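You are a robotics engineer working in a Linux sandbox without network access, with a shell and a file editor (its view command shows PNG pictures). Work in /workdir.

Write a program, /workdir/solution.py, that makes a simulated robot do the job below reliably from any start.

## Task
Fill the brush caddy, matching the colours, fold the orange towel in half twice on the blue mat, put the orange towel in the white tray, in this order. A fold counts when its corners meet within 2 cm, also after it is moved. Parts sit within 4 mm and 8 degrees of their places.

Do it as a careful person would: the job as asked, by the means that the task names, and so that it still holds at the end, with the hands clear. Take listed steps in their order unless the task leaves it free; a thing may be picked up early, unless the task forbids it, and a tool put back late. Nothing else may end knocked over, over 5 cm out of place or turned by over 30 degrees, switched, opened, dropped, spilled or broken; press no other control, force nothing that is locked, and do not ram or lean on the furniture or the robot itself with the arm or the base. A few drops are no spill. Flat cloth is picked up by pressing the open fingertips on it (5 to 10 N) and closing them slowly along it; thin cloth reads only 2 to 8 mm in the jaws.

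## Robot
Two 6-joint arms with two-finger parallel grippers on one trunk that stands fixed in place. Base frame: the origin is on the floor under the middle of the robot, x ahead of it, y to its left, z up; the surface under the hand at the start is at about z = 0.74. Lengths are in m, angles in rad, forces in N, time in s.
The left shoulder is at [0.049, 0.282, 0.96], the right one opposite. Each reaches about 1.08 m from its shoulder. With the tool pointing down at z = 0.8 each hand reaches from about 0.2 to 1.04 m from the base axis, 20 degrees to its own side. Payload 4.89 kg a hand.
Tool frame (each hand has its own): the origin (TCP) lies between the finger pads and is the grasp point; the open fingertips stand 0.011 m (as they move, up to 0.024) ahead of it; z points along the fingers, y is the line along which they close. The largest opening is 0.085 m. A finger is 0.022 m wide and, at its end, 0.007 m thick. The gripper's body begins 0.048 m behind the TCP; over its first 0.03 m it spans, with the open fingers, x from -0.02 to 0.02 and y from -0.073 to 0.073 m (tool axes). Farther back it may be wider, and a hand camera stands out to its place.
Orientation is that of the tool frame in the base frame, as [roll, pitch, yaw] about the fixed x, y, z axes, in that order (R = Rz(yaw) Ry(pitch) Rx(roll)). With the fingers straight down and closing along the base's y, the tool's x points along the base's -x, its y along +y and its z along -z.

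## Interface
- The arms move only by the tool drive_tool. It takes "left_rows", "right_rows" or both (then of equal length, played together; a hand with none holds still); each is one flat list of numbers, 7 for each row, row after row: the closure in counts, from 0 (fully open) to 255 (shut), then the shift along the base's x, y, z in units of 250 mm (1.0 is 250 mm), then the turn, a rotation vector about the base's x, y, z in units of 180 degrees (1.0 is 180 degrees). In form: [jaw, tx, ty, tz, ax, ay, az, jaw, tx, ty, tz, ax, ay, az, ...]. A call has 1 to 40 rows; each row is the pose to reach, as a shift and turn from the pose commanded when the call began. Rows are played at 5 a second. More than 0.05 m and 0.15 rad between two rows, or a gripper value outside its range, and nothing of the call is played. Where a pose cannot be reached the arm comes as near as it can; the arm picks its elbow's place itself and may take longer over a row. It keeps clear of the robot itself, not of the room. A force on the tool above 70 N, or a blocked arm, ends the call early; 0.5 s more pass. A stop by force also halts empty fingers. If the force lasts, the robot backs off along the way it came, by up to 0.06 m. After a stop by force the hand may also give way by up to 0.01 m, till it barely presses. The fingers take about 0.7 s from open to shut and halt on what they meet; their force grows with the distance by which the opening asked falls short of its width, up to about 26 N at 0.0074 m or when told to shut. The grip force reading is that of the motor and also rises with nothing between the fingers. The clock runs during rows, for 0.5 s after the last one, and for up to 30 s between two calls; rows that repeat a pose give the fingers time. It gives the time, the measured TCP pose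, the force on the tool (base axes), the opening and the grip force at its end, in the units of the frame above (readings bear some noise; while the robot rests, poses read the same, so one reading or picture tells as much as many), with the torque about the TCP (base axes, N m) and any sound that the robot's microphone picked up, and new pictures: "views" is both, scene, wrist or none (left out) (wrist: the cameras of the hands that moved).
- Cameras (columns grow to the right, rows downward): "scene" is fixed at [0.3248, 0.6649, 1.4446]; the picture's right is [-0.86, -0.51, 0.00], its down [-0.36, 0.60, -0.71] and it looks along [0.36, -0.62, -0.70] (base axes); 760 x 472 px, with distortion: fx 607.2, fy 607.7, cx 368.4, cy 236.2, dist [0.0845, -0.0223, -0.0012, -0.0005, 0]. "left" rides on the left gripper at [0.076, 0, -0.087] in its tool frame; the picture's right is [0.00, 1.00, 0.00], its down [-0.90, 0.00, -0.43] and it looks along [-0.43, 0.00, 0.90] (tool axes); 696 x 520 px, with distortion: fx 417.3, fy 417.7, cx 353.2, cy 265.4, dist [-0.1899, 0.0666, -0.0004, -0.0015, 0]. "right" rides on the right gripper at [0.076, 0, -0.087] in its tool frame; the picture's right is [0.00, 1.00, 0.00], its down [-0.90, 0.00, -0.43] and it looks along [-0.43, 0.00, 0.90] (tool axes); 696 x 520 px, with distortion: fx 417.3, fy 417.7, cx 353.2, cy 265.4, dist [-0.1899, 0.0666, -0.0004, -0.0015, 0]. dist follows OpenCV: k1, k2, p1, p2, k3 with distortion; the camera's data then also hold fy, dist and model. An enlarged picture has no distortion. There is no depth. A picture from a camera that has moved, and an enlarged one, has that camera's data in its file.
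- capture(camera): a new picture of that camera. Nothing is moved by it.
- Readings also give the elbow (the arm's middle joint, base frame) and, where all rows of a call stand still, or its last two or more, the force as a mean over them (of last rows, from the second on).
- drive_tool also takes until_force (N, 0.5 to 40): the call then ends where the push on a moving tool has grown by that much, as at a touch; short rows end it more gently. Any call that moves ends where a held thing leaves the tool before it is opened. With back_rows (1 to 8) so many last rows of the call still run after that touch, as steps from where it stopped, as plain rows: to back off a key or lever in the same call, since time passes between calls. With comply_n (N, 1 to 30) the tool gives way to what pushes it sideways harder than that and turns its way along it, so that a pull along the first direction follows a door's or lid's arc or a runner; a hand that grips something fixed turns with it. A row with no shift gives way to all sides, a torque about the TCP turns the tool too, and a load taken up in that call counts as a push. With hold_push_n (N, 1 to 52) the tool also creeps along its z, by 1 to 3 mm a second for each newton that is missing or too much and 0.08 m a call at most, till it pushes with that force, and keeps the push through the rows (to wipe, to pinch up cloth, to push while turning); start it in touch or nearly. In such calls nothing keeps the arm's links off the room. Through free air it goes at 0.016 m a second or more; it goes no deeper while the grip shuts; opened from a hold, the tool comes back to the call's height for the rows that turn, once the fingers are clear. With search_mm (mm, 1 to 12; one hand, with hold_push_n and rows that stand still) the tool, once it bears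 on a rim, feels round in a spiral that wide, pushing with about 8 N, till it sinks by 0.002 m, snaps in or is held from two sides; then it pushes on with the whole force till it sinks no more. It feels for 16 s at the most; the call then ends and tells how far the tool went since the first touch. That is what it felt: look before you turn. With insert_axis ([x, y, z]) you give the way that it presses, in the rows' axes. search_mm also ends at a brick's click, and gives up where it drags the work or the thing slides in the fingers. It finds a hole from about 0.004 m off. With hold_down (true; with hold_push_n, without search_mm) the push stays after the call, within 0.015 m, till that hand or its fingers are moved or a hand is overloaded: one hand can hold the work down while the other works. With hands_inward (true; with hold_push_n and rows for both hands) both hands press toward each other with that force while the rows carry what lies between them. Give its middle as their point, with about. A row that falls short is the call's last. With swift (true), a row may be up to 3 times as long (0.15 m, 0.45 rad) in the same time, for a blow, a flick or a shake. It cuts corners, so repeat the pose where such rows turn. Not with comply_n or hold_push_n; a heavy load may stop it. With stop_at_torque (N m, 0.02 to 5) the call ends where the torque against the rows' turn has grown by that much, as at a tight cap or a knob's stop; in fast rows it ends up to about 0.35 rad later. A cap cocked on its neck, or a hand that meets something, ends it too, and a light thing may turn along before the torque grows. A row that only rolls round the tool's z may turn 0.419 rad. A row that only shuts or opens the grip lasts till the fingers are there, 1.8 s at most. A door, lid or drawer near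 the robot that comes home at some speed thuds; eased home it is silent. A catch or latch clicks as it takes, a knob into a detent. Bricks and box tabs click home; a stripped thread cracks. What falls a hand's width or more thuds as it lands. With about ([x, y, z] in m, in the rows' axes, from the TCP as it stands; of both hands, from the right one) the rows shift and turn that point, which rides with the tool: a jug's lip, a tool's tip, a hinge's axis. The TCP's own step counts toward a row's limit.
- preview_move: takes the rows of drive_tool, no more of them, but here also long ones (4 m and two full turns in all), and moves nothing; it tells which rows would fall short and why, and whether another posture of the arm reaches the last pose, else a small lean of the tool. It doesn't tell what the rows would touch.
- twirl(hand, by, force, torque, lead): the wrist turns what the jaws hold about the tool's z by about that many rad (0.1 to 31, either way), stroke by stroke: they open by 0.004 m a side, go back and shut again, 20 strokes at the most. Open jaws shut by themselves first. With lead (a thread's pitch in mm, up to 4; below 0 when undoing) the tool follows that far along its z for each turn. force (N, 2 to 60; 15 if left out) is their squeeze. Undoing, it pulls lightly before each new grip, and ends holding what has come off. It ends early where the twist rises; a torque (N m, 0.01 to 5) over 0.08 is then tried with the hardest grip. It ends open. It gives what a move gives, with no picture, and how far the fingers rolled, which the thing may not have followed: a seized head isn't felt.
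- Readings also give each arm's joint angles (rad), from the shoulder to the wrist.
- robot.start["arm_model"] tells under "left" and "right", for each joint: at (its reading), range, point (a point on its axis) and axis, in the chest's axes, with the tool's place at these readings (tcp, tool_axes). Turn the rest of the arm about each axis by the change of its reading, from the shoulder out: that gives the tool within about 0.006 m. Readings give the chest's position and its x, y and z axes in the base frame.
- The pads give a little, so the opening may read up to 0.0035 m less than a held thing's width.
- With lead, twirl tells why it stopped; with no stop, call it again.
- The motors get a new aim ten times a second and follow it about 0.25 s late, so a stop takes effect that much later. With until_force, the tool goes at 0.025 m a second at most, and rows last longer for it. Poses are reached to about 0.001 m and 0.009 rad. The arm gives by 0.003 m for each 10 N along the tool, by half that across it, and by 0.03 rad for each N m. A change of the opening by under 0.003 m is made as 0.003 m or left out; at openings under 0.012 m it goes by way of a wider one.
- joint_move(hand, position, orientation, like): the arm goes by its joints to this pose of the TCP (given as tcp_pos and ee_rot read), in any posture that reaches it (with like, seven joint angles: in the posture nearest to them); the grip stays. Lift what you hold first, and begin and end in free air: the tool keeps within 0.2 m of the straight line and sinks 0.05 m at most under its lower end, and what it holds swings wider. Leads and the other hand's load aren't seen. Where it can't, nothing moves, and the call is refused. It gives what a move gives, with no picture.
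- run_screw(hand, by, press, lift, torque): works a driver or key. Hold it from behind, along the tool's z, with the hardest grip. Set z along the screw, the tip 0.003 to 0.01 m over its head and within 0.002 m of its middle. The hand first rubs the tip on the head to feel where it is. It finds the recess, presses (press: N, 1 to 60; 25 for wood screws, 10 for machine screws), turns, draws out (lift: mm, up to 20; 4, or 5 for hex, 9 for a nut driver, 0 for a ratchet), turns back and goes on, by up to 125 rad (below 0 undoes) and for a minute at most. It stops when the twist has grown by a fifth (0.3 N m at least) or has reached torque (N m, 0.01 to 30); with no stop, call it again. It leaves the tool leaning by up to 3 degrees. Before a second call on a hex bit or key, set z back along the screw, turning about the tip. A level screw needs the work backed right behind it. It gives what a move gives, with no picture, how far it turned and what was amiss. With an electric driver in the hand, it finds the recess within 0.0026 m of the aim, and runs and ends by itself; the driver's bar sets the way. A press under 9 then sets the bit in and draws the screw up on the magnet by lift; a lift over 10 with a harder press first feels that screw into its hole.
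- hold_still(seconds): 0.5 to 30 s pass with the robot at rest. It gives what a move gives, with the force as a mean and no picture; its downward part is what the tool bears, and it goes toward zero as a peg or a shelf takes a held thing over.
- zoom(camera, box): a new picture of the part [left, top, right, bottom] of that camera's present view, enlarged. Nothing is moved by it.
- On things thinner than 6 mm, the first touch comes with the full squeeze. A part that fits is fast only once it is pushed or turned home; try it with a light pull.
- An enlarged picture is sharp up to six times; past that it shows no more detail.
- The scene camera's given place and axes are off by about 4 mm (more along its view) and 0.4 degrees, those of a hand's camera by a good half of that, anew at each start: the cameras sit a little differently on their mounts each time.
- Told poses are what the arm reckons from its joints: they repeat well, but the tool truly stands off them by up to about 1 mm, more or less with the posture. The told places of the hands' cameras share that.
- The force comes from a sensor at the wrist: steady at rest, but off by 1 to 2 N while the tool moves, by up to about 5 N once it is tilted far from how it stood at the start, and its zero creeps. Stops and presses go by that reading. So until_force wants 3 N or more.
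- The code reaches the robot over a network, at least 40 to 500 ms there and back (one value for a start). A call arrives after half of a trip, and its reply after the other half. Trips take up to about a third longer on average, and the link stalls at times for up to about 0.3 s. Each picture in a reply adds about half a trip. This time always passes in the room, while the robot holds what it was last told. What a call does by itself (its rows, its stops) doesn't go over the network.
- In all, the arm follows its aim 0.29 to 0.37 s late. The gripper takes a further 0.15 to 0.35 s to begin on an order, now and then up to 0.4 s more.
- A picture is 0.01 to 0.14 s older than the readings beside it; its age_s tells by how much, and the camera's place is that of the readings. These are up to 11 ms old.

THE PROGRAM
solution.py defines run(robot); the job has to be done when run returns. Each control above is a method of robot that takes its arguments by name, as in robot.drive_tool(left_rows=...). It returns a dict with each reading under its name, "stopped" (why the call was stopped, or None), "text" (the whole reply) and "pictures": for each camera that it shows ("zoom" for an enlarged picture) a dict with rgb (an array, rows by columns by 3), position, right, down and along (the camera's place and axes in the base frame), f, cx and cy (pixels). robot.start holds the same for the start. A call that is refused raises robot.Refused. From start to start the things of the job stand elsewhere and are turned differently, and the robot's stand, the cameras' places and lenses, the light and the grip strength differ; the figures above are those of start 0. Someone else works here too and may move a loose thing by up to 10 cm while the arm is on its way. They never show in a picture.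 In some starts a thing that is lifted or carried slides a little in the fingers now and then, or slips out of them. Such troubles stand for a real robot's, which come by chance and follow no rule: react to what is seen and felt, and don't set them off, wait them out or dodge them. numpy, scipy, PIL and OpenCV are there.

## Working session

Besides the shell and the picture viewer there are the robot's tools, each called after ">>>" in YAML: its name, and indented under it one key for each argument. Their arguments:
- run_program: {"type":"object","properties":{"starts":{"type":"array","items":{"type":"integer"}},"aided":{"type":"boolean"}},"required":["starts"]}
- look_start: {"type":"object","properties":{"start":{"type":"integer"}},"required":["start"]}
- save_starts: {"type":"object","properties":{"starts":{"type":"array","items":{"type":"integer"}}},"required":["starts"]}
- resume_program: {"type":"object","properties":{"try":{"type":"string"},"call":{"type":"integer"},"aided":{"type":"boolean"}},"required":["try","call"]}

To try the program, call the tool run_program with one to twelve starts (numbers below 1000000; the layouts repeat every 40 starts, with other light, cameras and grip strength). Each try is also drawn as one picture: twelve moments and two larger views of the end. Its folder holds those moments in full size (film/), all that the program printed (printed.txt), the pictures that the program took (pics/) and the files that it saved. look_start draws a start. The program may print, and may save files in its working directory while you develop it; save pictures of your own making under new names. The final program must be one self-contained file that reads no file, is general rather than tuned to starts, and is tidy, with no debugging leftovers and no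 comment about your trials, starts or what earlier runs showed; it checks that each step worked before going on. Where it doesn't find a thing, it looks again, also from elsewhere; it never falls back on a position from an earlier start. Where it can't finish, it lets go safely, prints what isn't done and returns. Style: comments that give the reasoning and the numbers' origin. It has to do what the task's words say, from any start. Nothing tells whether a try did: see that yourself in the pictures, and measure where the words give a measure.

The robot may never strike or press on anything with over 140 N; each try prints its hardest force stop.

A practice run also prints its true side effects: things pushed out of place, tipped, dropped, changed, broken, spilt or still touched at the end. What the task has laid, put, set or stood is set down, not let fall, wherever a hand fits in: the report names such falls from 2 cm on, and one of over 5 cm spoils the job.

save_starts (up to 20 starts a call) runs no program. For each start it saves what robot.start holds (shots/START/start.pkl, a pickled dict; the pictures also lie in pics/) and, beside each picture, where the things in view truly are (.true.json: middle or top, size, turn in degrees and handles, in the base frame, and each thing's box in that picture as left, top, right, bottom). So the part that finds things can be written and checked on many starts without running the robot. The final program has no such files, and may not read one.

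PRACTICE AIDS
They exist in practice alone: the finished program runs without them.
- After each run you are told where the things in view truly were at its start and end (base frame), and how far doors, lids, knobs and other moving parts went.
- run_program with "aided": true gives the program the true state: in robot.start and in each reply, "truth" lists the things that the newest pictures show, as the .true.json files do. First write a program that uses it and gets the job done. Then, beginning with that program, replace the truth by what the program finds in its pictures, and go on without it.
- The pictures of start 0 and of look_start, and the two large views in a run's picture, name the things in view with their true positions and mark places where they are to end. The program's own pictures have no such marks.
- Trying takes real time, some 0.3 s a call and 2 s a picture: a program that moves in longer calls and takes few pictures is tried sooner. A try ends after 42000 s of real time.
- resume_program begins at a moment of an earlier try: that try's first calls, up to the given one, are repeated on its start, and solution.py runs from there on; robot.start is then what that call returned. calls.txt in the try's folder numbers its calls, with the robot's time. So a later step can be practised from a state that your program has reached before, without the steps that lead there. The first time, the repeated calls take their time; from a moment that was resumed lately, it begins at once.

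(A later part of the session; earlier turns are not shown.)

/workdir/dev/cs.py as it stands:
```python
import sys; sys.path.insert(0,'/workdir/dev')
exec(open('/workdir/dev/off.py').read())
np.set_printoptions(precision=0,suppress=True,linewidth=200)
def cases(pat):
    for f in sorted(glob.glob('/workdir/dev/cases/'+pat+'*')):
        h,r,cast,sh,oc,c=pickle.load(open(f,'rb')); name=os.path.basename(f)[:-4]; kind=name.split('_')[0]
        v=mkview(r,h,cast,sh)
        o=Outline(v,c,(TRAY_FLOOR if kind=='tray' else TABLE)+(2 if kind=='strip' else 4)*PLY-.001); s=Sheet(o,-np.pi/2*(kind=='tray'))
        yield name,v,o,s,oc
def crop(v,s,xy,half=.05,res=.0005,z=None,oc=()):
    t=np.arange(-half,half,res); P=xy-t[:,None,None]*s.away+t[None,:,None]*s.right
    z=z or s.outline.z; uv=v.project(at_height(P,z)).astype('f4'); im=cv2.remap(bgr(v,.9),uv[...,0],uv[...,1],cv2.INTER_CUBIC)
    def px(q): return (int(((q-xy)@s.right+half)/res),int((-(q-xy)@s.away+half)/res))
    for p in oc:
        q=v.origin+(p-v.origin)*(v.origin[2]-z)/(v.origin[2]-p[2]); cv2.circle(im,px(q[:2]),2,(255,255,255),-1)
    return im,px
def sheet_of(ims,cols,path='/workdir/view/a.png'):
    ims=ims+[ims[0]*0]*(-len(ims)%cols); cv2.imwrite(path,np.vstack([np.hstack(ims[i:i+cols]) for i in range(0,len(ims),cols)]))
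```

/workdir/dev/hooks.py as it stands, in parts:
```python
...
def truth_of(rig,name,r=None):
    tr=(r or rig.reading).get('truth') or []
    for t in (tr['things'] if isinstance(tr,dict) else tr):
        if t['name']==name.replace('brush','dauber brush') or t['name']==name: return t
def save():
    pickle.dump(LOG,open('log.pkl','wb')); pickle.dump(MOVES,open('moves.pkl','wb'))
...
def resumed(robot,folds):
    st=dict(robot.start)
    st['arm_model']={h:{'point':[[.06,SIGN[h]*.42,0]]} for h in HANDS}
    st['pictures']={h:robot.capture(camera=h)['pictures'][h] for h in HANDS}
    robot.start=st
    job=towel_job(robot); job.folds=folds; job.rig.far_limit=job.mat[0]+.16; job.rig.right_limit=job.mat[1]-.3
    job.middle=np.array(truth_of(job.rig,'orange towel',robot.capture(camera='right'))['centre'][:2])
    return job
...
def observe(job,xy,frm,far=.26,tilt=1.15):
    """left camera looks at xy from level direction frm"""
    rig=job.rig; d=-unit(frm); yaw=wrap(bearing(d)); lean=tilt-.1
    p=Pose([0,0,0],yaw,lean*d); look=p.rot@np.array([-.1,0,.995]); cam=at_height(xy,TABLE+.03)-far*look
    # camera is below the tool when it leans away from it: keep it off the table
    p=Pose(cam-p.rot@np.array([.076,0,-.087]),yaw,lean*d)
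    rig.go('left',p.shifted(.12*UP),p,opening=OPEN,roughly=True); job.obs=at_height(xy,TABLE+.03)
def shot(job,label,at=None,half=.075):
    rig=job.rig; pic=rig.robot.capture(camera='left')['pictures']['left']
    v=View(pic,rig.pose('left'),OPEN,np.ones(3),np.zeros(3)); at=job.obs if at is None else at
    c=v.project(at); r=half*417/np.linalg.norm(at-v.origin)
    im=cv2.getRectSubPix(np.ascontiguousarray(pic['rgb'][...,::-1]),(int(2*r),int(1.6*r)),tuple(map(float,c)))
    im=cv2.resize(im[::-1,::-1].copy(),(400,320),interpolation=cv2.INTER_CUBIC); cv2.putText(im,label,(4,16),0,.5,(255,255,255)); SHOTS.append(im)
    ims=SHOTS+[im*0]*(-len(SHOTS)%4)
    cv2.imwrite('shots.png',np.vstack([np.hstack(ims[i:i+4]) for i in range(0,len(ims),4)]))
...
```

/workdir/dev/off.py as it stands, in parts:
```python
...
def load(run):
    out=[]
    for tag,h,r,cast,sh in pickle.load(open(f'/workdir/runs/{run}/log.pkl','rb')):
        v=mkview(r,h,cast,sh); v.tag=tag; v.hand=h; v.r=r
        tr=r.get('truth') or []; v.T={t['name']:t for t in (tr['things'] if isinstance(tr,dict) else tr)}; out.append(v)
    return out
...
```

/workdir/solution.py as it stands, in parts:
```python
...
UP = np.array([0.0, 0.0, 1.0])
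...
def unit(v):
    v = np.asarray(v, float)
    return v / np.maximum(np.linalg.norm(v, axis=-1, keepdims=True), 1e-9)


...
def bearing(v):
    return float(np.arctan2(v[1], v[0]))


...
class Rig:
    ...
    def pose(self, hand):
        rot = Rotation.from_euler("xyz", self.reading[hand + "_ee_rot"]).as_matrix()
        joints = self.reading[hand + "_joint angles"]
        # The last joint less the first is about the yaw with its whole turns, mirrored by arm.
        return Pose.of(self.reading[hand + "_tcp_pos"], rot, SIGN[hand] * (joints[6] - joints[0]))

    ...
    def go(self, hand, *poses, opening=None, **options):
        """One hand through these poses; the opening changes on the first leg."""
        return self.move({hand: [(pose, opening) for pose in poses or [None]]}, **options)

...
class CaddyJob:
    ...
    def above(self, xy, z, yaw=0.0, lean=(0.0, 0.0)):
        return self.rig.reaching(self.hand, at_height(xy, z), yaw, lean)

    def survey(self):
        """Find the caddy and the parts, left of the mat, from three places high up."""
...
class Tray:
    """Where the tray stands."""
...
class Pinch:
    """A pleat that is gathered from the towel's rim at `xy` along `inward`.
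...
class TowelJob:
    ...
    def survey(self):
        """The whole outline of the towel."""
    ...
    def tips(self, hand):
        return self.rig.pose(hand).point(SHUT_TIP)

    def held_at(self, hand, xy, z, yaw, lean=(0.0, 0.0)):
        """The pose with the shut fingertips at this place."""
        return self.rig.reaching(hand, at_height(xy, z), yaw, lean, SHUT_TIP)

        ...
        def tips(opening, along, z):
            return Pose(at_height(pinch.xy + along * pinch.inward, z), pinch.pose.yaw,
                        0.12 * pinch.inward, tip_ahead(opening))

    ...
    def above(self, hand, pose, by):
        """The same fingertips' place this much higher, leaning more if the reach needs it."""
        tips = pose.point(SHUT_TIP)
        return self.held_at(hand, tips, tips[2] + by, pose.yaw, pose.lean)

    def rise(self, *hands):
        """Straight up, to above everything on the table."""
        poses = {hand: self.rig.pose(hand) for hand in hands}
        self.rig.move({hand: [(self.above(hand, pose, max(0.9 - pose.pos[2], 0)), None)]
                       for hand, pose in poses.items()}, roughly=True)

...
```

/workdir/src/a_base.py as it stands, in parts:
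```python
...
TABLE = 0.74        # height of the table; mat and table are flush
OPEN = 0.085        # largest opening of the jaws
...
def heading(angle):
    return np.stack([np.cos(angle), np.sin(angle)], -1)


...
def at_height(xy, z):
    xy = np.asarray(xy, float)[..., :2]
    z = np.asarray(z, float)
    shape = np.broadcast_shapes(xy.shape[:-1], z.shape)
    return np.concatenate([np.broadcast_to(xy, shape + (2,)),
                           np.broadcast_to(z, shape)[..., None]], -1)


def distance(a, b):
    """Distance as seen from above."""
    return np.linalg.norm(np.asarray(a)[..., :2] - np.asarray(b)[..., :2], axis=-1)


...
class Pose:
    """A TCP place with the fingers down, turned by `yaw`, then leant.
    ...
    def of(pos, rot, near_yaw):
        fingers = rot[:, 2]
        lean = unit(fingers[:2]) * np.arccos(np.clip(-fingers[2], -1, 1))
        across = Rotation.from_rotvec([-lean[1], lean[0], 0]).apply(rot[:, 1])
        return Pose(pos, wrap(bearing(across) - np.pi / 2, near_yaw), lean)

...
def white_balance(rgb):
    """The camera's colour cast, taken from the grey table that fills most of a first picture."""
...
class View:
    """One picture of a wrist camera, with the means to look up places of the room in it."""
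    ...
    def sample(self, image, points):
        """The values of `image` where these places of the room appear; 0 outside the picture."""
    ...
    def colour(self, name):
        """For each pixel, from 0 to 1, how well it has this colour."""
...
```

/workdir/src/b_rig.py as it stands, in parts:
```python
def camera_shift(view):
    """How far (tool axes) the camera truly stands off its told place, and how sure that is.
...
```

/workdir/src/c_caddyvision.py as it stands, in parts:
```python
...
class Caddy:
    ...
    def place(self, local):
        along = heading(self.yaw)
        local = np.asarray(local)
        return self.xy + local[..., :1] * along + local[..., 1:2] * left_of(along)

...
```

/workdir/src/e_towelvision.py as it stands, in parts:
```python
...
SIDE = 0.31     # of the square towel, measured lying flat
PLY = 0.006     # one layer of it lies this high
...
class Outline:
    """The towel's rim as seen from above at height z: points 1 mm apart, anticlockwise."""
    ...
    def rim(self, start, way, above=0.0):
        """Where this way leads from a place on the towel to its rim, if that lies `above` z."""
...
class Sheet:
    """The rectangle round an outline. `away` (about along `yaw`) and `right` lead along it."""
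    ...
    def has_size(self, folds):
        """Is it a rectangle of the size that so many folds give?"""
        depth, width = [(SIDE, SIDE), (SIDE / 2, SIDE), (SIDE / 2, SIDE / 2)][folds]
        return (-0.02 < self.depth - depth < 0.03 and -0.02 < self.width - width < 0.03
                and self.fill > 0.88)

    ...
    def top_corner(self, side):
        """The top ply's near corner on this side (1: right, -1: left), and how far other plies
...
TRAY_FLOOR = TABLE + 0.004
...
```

View /workdir/view/a.png

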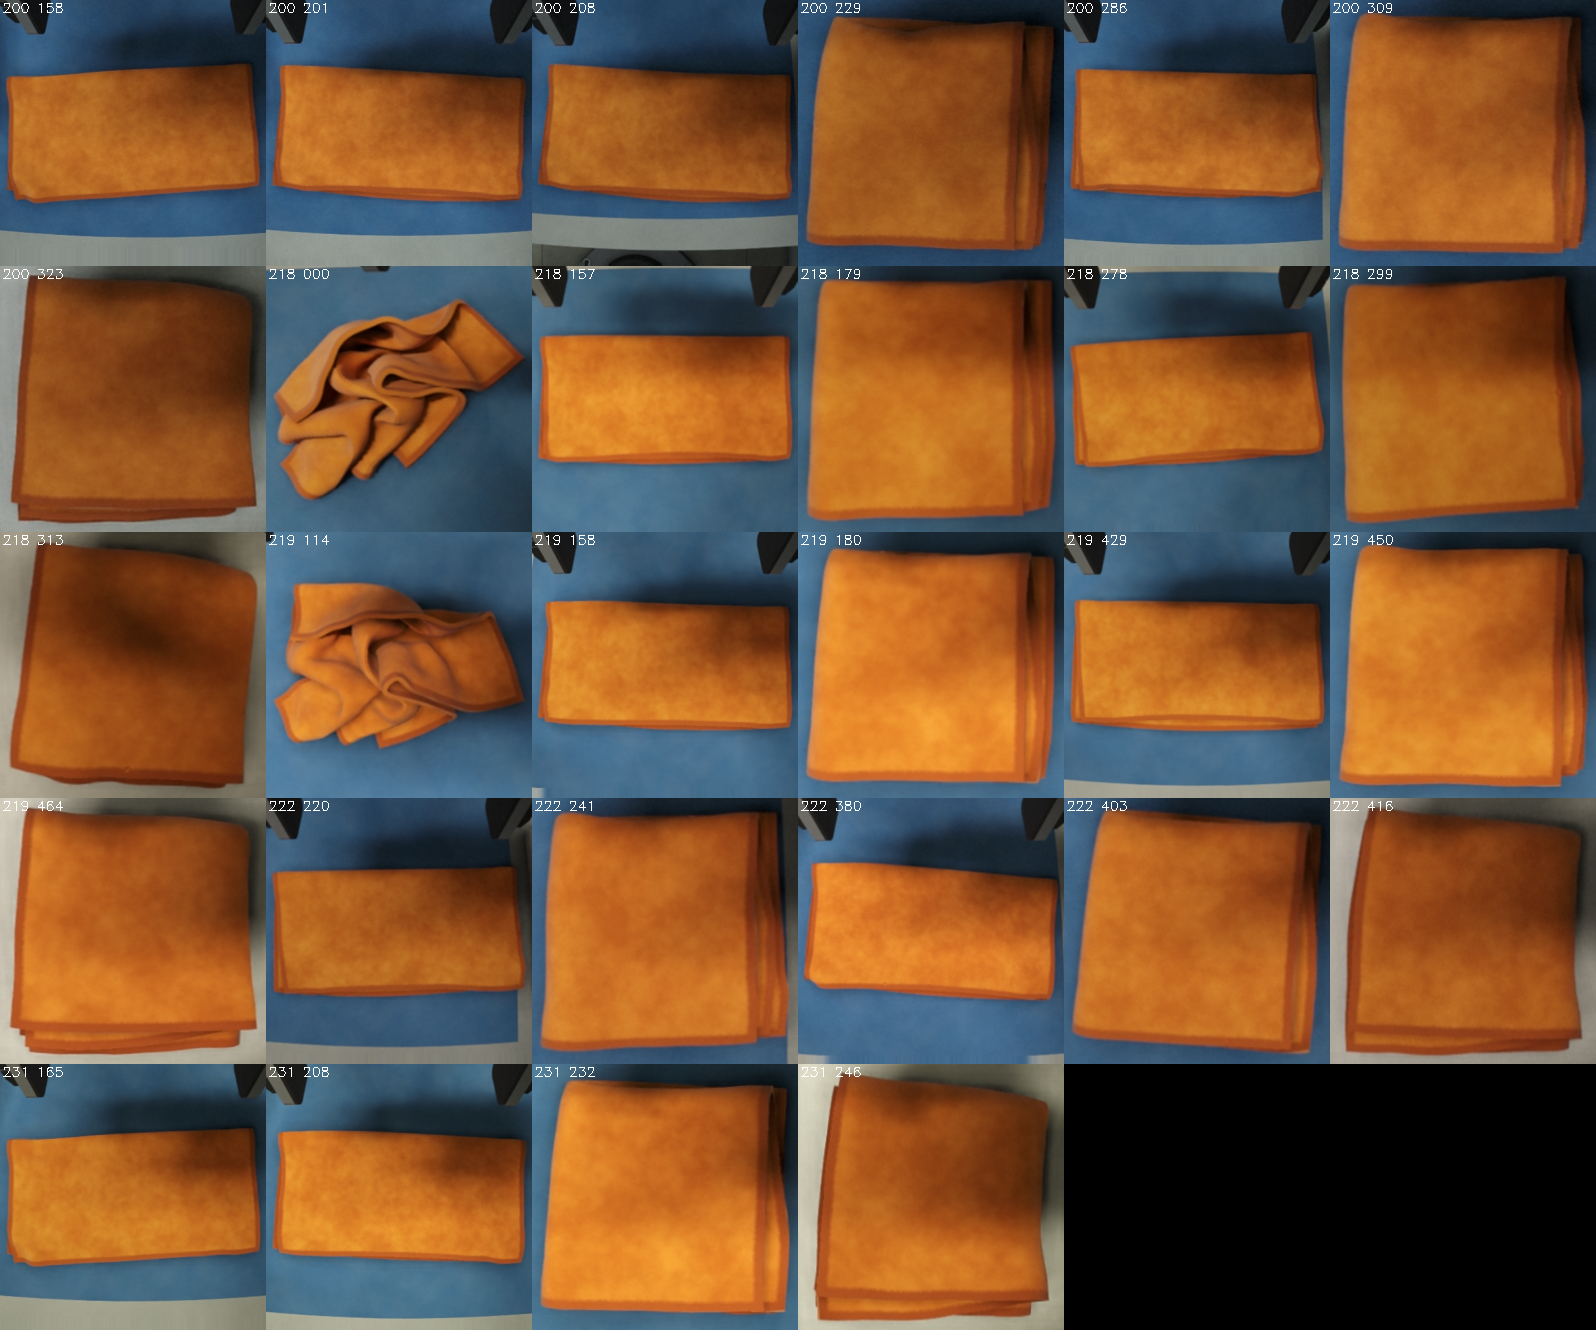

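```bash
cd /workdir && cat > dev/un.py <<'E'
exec(open('/workdir/dev/cs.py').read())
CAM=np.array([[0,1,0],[-.9026,0,-.4305],[-.4305,0,.9026]])
def uview(f,cast=None,shift=np.zeros(3)):
    j=json.load(open(f[:-4]+'.json')); j['rgb']=cv2.imread(f)[...,::-1]
    rot=np.array([j['right'],j['down'],j['along']]).T@CAM
    tool=Pose.of(np.array(j['position'])-rot@[.076,0,-.087],rot,0)
    return View(j,tool,OPEN,white_balance(j['rgb']) if cast is None else cast,shift)
def usheets(run):
    fs=sorted(glob.glob(f'/workdir/runs/{run}/pics/*_right.png')); cast=white_balance(cv2.imread(fs[0])[...,::-1]); sh,_=camera_shift(uview(fs[1],cast)); last=None
    for f in fs[2:]:
        j=json.load(open(f[:-4]+'.json')); h=j['position'][2]-.74
        if not(.285<h<.37) or abs(j['right'][1])<.98: continue
        v=uview(f,cast,sh); c=v.origin[:2]+0
        try:
            o=Outline(v,c,TABLE+2*PLY-.001); s=Sheet(o); kind='strip'
            if not s.has_size(1):
                blue=v.sample(v.colour('blue'),at_height(o.middle+.1*heading(np.arange(4)*np.pi/2),TABLE)).mean()
                kind='mat' if blue>.3 else 'tray'; o=Outline(v,c,(TABLE if kind=='mat' else TRAY_FLOOR)+4*PLY-.001); s=Sheet(o,-np.pi/2*(kind=='tray'))
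                if not s.has_size(2): continue
        except Failed: continue
        if last is not None and last[0]==kind and distance(last[1],s.centre)<.004 and int(f[-13:-10])-last[2]<12: continue
        last=kind,s.centre,int(f[-13:-10])
        yield kind,f[-13:-10],v,o,s
E
cat > dev/s49.py <<'E'
exec(open('/workdir/dev/un.py').read())
for pat in sys.argv[1:]:
  for run in sorted(glob.glob('runs/'+pat+'*')):
    out=[]
    for kind,n,v,o,s in usheets(run[5:]):
        try:
            if kind=='strip': out.append('S%s L%s R%s'%(n,1e3*np.array(s.top_corner(-1)[1:]),1e3*np.array(s.top_corner(1)[1:])))
            else:
                top,near,right=s.top_corner(1); low=SIDE-.005-.006*(kind=='tray')-2*(top-o.rim(top+.035*s.away,-s.right,-1.5*PLY))@s.right
                out.append('%s %s'%(kind,1e3*np.array([near,right,low])))
        except Failed as x: out.append(kind+' '+str(x)[-12:])
    print(run[-3:],' | '.join(out))
E
python3 dev/s49.py 070
```

```text
200 strip tucked under | S201 L[-0.  6.] R[1. 1.] | S208 L[-0.  6.] R[2. 1.] | mat [ 1. 20. 28.] | S286 L[ 0. 12.] R[0. 2.] | mat [ 1. 13. 15.] | tray [ 1. 10. -2.]
203 S171 L[ 0. 10.] R[0. 3.] | mat [ 1. 16. 14.] | tray [ 1. 14.  1.]
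205 S161 L[-0.  9.] R[-0.  2.] | mat [ 3. 14.  8.] | tray [ 4. 12. -3.]
211 S190 L[0. 8.] R[-0.  2.] | mat [ 1. 17. 16.] | tray [ 1. 15. 13.]
216 S170 L[-0.  7.] R[0. 2.] | mat [ 1. 17. 16.] | tray [ 3. 14. -2.]
218 S157 L[-0.  9.] R[0. 2.] | mat [ 1. 19. 30.] | S278 L[-0. 12.] R[-0.  2.] | mat [1. 5. 6.] | tray [-0.  1. -8.]
219 S158 L[-0.  7.] R[-0.  1.] | mat [ 1. 17. 22.] | S429 L[ 2. 13.] R[3. 1.] | mat [ 1. 14. 18.] | tray [ 1. 15. 11.]
221 S166 L[-1.  9.] R[-0.  2.] | S173 L[-1.  9.] R[-0.  2.] | mat [ 4. 18. 15.] | tray [ 4. 13.  5.]
222 S220 L[ 0. 13.] R[1. 2.] | mat [ 1. 19. 23.] | S380 L[-3.  2.] R[2. 3.] | mat [ 3. 14. 15.] | tray [ 2. 13.  5.]
231 strip tucked under | S208 L[-0.  7.] R[0. 1.] | mat [ 2. 16. 14.] | tray [ 2. 15.  3.]
```

```bash
cd /workdir && cat > dev/s50.py <<'E'
exec(open('/workdir/dev/un.py').read())
ims=[]
for pat in sys.argv[1:]:
  for run in sorted(glob.glob('runs/'+pat+'*')):
    fs=sorted(glob.glob(f'{run}/pics/*_left.png')); cast=white_balance(cv2.imread(fs[0])[...,::-1]); sh,_=camera_shift(uview(fs[1],cast)); prev=None
    for kind,n,v,o,s in usheets(run[5:]):
        if kind=='mat' and prev and prev[0]=='strip':
            st=prev[2]; right,away=st.right,st.away; inside=st.place(.025,st.width-.1); out=[]; le=None
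            for f in fs:
                if prev[1]<int(f[-12:-9])<int(n):
                    w=uview(f,cast,sh); q=Outline(w,inside,TABLE+2*PLY-.001)
                    if le is None: le=q.rim(inside,right)
                    out.append(1e3*((le-q.rim(inside,-right,PLY))@right-SIDE/2)); lastw=w
            try: top,near,r=s.top_corner(1)
            except Failed: continue
            cr=o.rim(top+.035*s.away,-s.right,-1.5*PLY); low=SIDE-.005-2*(top-cr)@s.right
            print(run[-3:],n,np.array(out),'after %.0f'%(1e3*((le-cr)@right-SIDE/2)),'top short %.0f'%(1e3*(le-top)@right),'right %.0f low %.0f'%(1e3*r,1e3*low))
            im,_=crop(lastw,st,le-.075*right+.05*away,half=.105,res=.0008); cv2.putText(im,run[-3:]+' %.0f'%(1e3*low),(2,12),0,.45,(255,255,255)); ims.append(im)
        prev=kind,int(n),s
sheet_of(ims[:30],6)
E
python3 dev/s50.py 070 068
```

```text
200 229 [19.  6.  4.] after 3 top short 19 right 20 low 28
200 309 [23.  8.  6.  5.] after 2 top short 12 right 13 low 15
203 195 [21.  8.  6.  4.] after -1 top short 8 right 16 low 14
205 188 [22.  8.  6.  6.  4.] after 0 top short 6 right 14 low 8
211 212 [18. 10.  4.] after 2 top short 12 right 17 low 16
216 195 [19.  9.  6.  5.] after 1 top short 12 right 17 low 16
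218 179 [20.  7.  4.] after 2 top short 19 right 19 low 30
218 299 [21. 13.  2.] after 1 top short 7 right 5 low 6
219 180 [22.  7.  6.] after 5 top short 18 right 17 low 22
219 450 [20. 11.  5.] after 4 top short 15 right 14 low 18
221 197 [20.  8.  7.  5.] after 0 top short 10 right 18 low 15
222 241 [23. 13.  7.] after 7 top short 21 right 19 low 23
222 403 [22. 10.  6.  6.] after 3 top short 14 right 14 low 15
231 232 [22. 10.  7.  5.] after 3 top short 12 right 16 low 14
122 182 [20.  7.  4.  2.] after -1 top short 6 right 10 low 8
122 398 [23. 12.  5.  2.] after -1 top short 2 right 10 low -1
125 185 [22. 11.  4.  1.] after -4 top short -0 right 13 low 3
127 213 [24. 10.  6. -1.] after -2 top short 1 right 13 low 1
127 411 [23. 11.  4. -0.] after -1 top short 4 right 13 low 3
142 184 [14.  1. -2. -7.] after -9 top short -8 right 11 low -2
142 378 [25. 13.  5. -1.] after -3 top short -1 right 12 low -2
158 194 [25. 12.  5. -5.] after -6 top short -6 right 11 low -5
158 539 [24. 12.  4. -2.] after -4 top short -2 right 10 low -1
171 214 [22. 11.  5.  0.] after -3 top short -1 right 13 low 0
```

View /workdir/view/a.png

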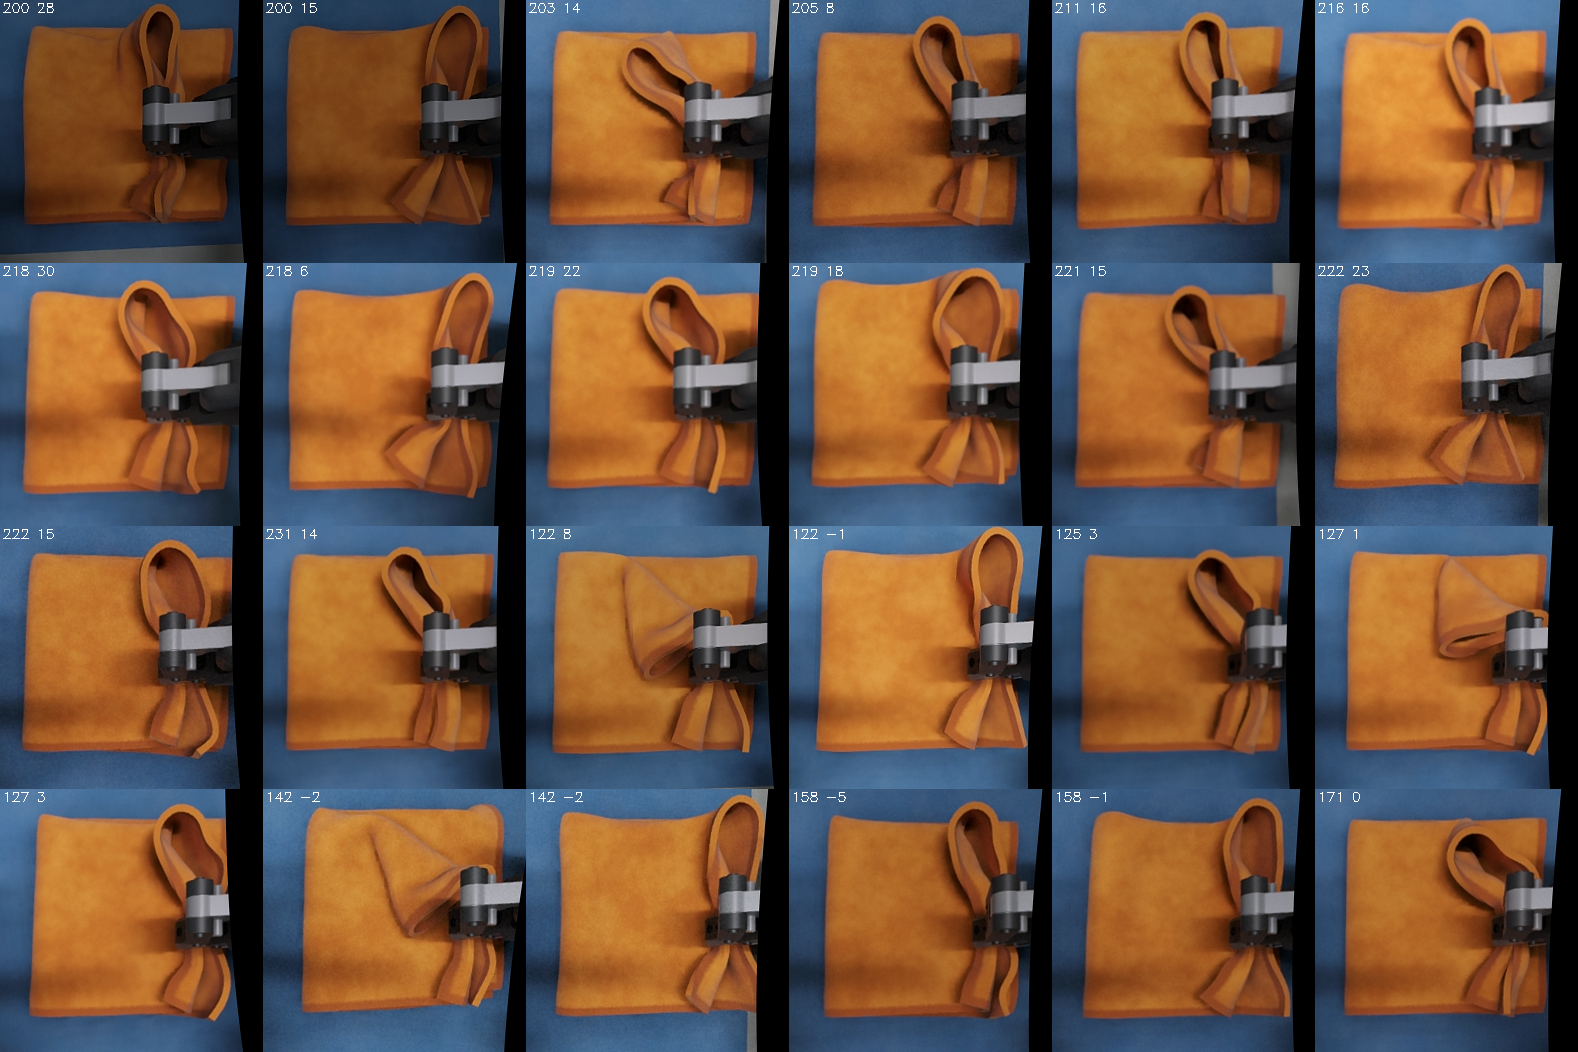

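```bash
cd /workdir && for r in 069_start171 069_start127 069_start158 069_start142 068_start122 068_start125 068_start171; do t=$(grep -o -m1 -E "t[0-9]+ f2" runs/$r/printed.txt | head -1 | tr -dc '0-9 ' | cut -d' ' -f1); echo $r $t $(awk -v t=$t '$2>t-3 && $2<t+1.5' runs/$r/calls.txt | tr '\n' ';'); done; ls dev | tr '\n' ' '; cat dev/x8.py dev/x7.py | head -70
```

```text
069_start171 379 152 376.8 s drive_tool;153 379.4 s drive_tool;
069_start127 350 148 348.0 s drive_tool;149 349.6 s drive_tool;
069_start158 596 214 593.9 s drive_tool;215 595.8 s drive_tool;
069_start142 357 148 355.0 s drive_tool;149 356.6 s drive_tool;
068_start122 334 146 331.2 s drive_tool;147 332.1 s drive_tool;148 333.6 s drive_tool;
068_start125 392 148 389.6 s drive_tool;149 390.7 s drive_tool;150 392.3 s drive_tool;
068_start171 449 175 447.0 s drive_tool;176 448.8 s drive_tool;
c1.py cases cs.py e1.py e2.py e3.py e4.py e5.py e6.py e7.py e8.py ed.py geo.py hooks.py lib0.py mont.py off.py s1.py s10.py s11.py s12.py s13.py s14.py s15.py s16.py s17.py s18.py s19.py s2.py s20.py s21.py s22.py s23.py s24.py s25.py s26.py s27.py s28.py s29.py s3.py s30.py s31.py s32.py s33.py s34.py s35.py s36.py s37.py s38.py s39.py s4.py s40.py s41.py s42.py s43.py s44.py s45.py s46.py s47.py s48.py s49.py s5.py s50.py s6.py s7.py s8.py s9.py t1.py t2.py t3.py t4.py t5.py t6.py t7.py t8.py t9.py tail1.py tail2.py tail3.py tail4.py tail5.py tick un.py x1.py x10.py x11.py x2.py x3.py x4.py x5.py x6.py x7.py x8.py x9.py def run(robot):
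    job=resumed(robot,2); rig=job.rig; hand='right'
    job.tray=Tray(job.mat+[-.04,-.35],0)
    try:
      for h,lean,slide,op in [(.0205,.1,.02,.05),(.0185,.12,.022,.05),(.0185,.2,.022,.05),(.0185,.15,.015,.035)]:
        outline=job.survey(); sheet=Sheet(outline); print(describe(job),own(rig)[:,2]-TABLE)
        ways=np.array([-sheet.away,sheet.right]); top=outline.top_corner(sheet.place(0,sheet.width),ways); inward=-unit(ways.sum(0))
        yaw=bearing(inward)-np.pi/2
        def at(opening,s,dz=0):
            return Pose(at_height(top+inward*(op/2-.005+s),TABLE+h+np.sin(lean)*opening/2+dz),yaw,lean*inward,tip_ahead(opening))
        rig.go(hand,at(op,0,.08),at(op,0,.02),opening=op,rest=1); rig.go(hand,at(op,0),speed=.02,rest=2); f0=rig.force(hand)
        rig.move({hand:[(at(op*(1-p),slide*p,p*.002),op*(1-p)) for p in np.linspace(.125,1,8)]},rest=3); f1=rig.force(hand); w=rig.opening(hand)
        p=rig.pose(hand)
        rig.go(hand,p.shifted(.035*UP),speed=.05,rest=1,views='wrist'); rig.view(hand)
        print((h,lean,slide,op),'f',f0[2].round(1),f1[2].round(1),'w %.1f %.1f'%(w*1e3,rig.opening(hand)*1e3),own(rig)[:,2]-TABLE)
        rig.go(hand,p.shifted(.004*UP),speed=.05); job.smooth_out({hand:inward},plies=4)
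    finally: save()
def run(robot):
    job=resumed(robot,1); rig=job.rig; hand='right'; self=job
    job.tray=Tray(job.mat+[-.04,-.35],0)
    try:
        outline=job.survey(); sheet=Sheet(outline); print(describe(job))
        right, away, yaw = sheet.right, sheet.away, bearing(sheet.away)
        def on_end(outline, side):
            inside = sheet.centre + side * 0.09 * right
            inside = inside + (0.06 - outline.extent(inside, -away)) * away
            return inside + outline.extent(inside, side * right) * side * right
        def over(xy, along, z, back=0.0):
            return self.held_at(hand, xy + along * right, TABLE + z, yaw, -back * right)
        start = on_end(outline, -1)
        self.pinch({hand: Pinch(start, right, yaw, plies=2)})
        rig.go(hand, over(start, 0.04, 0.045), over(start, 0.08, 0.1), over(start, 0.15, 0.125), speed=0.12, rest=1, views="wrist")
        end = on_end(self.outline(hand, sheet.centre), 1)
        rig.go(hand, over(end, -0.115, 0.09, 0.3), over(end, -0.07, 0.04, .5),over(end, -0.05, 0.04, .5),speed=.12)
        observe(job,end-.05*right-.05*away,-away-.3*right,far=.2,tilt=1.15)
        def sh(l): shot(job,l,half=.085); print(l,describe(job))
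        job.folds=2
        sh('b')
        rig.go(hand, opening=0.025, rest=1); sh('open25')
        rig.go(hand, opening=0.05, rest=1); sh('open50')
        rig.go(hand, over(end, -0.032, 0.045, 0.5), speed=0.08); sh('18')
        rig.go(hand, over(end, -0.015, 0.05, 0.5), speed=0.08); sh('35')
        rig.go(hand, over(end, -0.015, 0.1, 0.5), speed=0.08); sh('up')
        rig.go(hand, over(end, -0.09, 0.08, 0.2), over(end, -0.09, 0.028, 0.2),over(end, -0.03, 0.028, 0.2),opening=0., speed=0.08); sh('stroke')
        rig.go(hand, over(end, 0.015, 0.028, 0.2),over(end, 0.015, 0.08, 0.2), speed=0.08); sh('stroked')
        self.rise(hand); self.rise('left'); job.folds=2; job.middle=sheet.centre+SIDE/4*right; report(job)
    finally: save()
```

```bash
cd /workdir && cat > dev/x12.py <<'E'
def run(robot):
    job=resumed(robot,2); rig=job.rig; hand='right'; self=job
    job.tray=Tray(job.mat+[-.04,-.35],0)
    try:
        outline=job.survey(); sheet=Sheet(outline)
        inward = unit(sheet.away - sheet.right)
        corner = sheet.place(0.003, sheet.width - 0.003)
        pinch = Pinch(corner, inward, bearing(inward) - np.pi / 2, plies=4)
        rig.go(hand,self.above(hand,pinch.pose,.09))
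        observe(job,corner-.06*sheet.right,-sheet.away-.15*sheet.right,far=.21,tilt=1.2)
        def sh(l,up=0.,half=.1):
            shot(job,l,at=job.obs+up*UP,half=half); t=truth_of(rig,'orange towel',robot.capture(camera='left'))
            if t: oc=np.array(t['own_corners']); print(l,(1e3*(oc[:3]-oc[3]).T).round().astype(int).tolist())
        sh('before')
        self.pinch({hand: pinch}); sh('pinched')
        held = self.tips(hand)[:2]
        hangs = sheet.place(sheet.depth, 0) - held
        free = np.linalg.norm(hangs) - 0.015
        def over(along, z):
            return self.held_at(hand, held + along * unit(hangs), TABLE + z, pinch.pose.yaw, 0.3 * pinch.inward)
        rig.go(hand, over(0.015, 0.07), speed=0.1); sh('70',.02)
        rig.go(hand, over(0.07, free + 0.07), speed=0.1); sh('hang',.06,.13)
        rig.go(hand, over(0.95 * free, free + 0.07), speed=0.12, rest=2)
        way = free * np.array([(0.95, 1), (0.47, 0.7), (0.1, 0.35), (0, 0.1)])
        for i,(along,z) in enumerate(way):
            rig.go(hand, over(along, z), speed=0.08)
            if i: sh('lay%d'%i,z/3)
        rig.go(hand, over(-0.005, 0.032), opening=0.04, least=3, rest=1); sh('open')
        rig.go(hand, over(-0.015, 0.072), speed=0.08); sh('off')
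        p=corner+.02*inward
        rig.go(hand,self.held_at(hand,p,TABLE+.06,0.),opening=0.001); rig.go(hand,self.held_at(hand,p,TABLE+.035,0.),rest=1)
        rig.go(hand,self.held_at(hand,p,TABLE+.005,0.),speed=.02,until_force=12); rig.go(hand,least=10); sh('press')
        rig.go(hand,self.held_at(hand,p,TABLE+.06,0.),speed=.03); sh('pressed')
        self.rise(hand); self.rise('left')
    finally: save()
E
cat src/*.py dev/hooks.py dev/x12.py > solution.py
```

```text
(no output)
```

>>> resume_program:
  try: "069_start127"
  call: 149
  aided: true

```text
start 127: the program crashed; ended at 361 s after 11 calls; force stops 0; side effects: none; picture: runs/071_start127/film.png
truly, at the start (base frame, m): brush caddy middle [0.658, 0.347, 0.758], turned 98.0 degrees; red dauber brush middle [0.688, 0.149, 0.784], turned -83.0 degrees; green dauber brush middle [0.503, 0.163, 0.784], turned 52.0 degrees; yellow dauber brush middle [0.509, 0.389, 0.784], turned 51.0 degrees; black dauber brush middle [0.595, 0.15, 0.784], turned -165.0 degrees; teal bottle middle [0.843, 0.237, 0.79], turned 169.0 degrees; purple bottle middle [0.496, 0.312, 0.79], turned 159.0 degrees; orange towel middle [0.76, -0.109, 0.759], its own corners [[0.7, -0.013, 0.743], [0.682, -0.129, 0.743], [0.77, -0.256, 0.743], [0.749, -0.024, 0.775]], 30% lying open; blue mat top [0.695, -0.08, 0.74], turned 90.0 degrees; tray top [0.655, -0.43, 0.744], turned -90.0 degrees
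truly, at the end (base frame, m): brush caddy middle [0.657, 0.348, 0.758], turned 98.0 degrees; red dauber brush middle [0.692, 0.296, 0.792], turned -70.0 degrees; green dauber brush middle [0.684, 0.352, 0.792], turned 24.0 degrees; yellow dauber brush middle [0.676, 0.407, 0.792], turned -33.0 degrees; black dauber brush middle [0.629, 0.344, 0.792], turned -134.0 degrees; teal bottle middle [0.637, 0.289, 0.798], turned 147.0 degrees; purple bottle middle [0.62, 0.4, 0.798], turned 136.0 degrees; orange towel middle [0.63, -0.154, 0.752], its own corners [[0.558, -0.221, 0.768], [0.558, -0.229, 0.766], [0.554, -0.229, 0.748], [0.554, -0.226, 0.743]], 27% lying open; blue mat top [0.695, -0.08, 0.74], turned 90.0 degrees; tray top [0.655, -0.43, 0.744], turned -90.0 degrees; white tray middle [0.655, -0.43, 0.755], turned -90.0 degrees
before [[4, 4, 0], [5, -3, -3], [25, 23, 5]]
Traceback (most recent call last):
  File "solution.py", line 2186, in run
    self.pinch({hand: pinch}); sh('pinched')
    ~~~~~~~~~~^^^^^^^^^^^^^^^
  File "solution.py", line 1610, in pinch
    rig.move({hand: [(self.above(hand, pinch.pose, 0.09), pinch.opening),
    ~~~~~~~~^^^^^^^^^^^^^^^^^^^^^^^^^^^^^^^^^^^^^^^^^^^^^^^^^^^^^^^^^^^^^
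  File "solution.py", line 2109, in move
    out=om(s,paths,*a,**k)
  File "solution.py", line 450, in move
    raise Failed(self.reading["stopped"] or "a hand didn't get where it was sent")
<run_path>.Failed: a hand didn't get where it was sent
```

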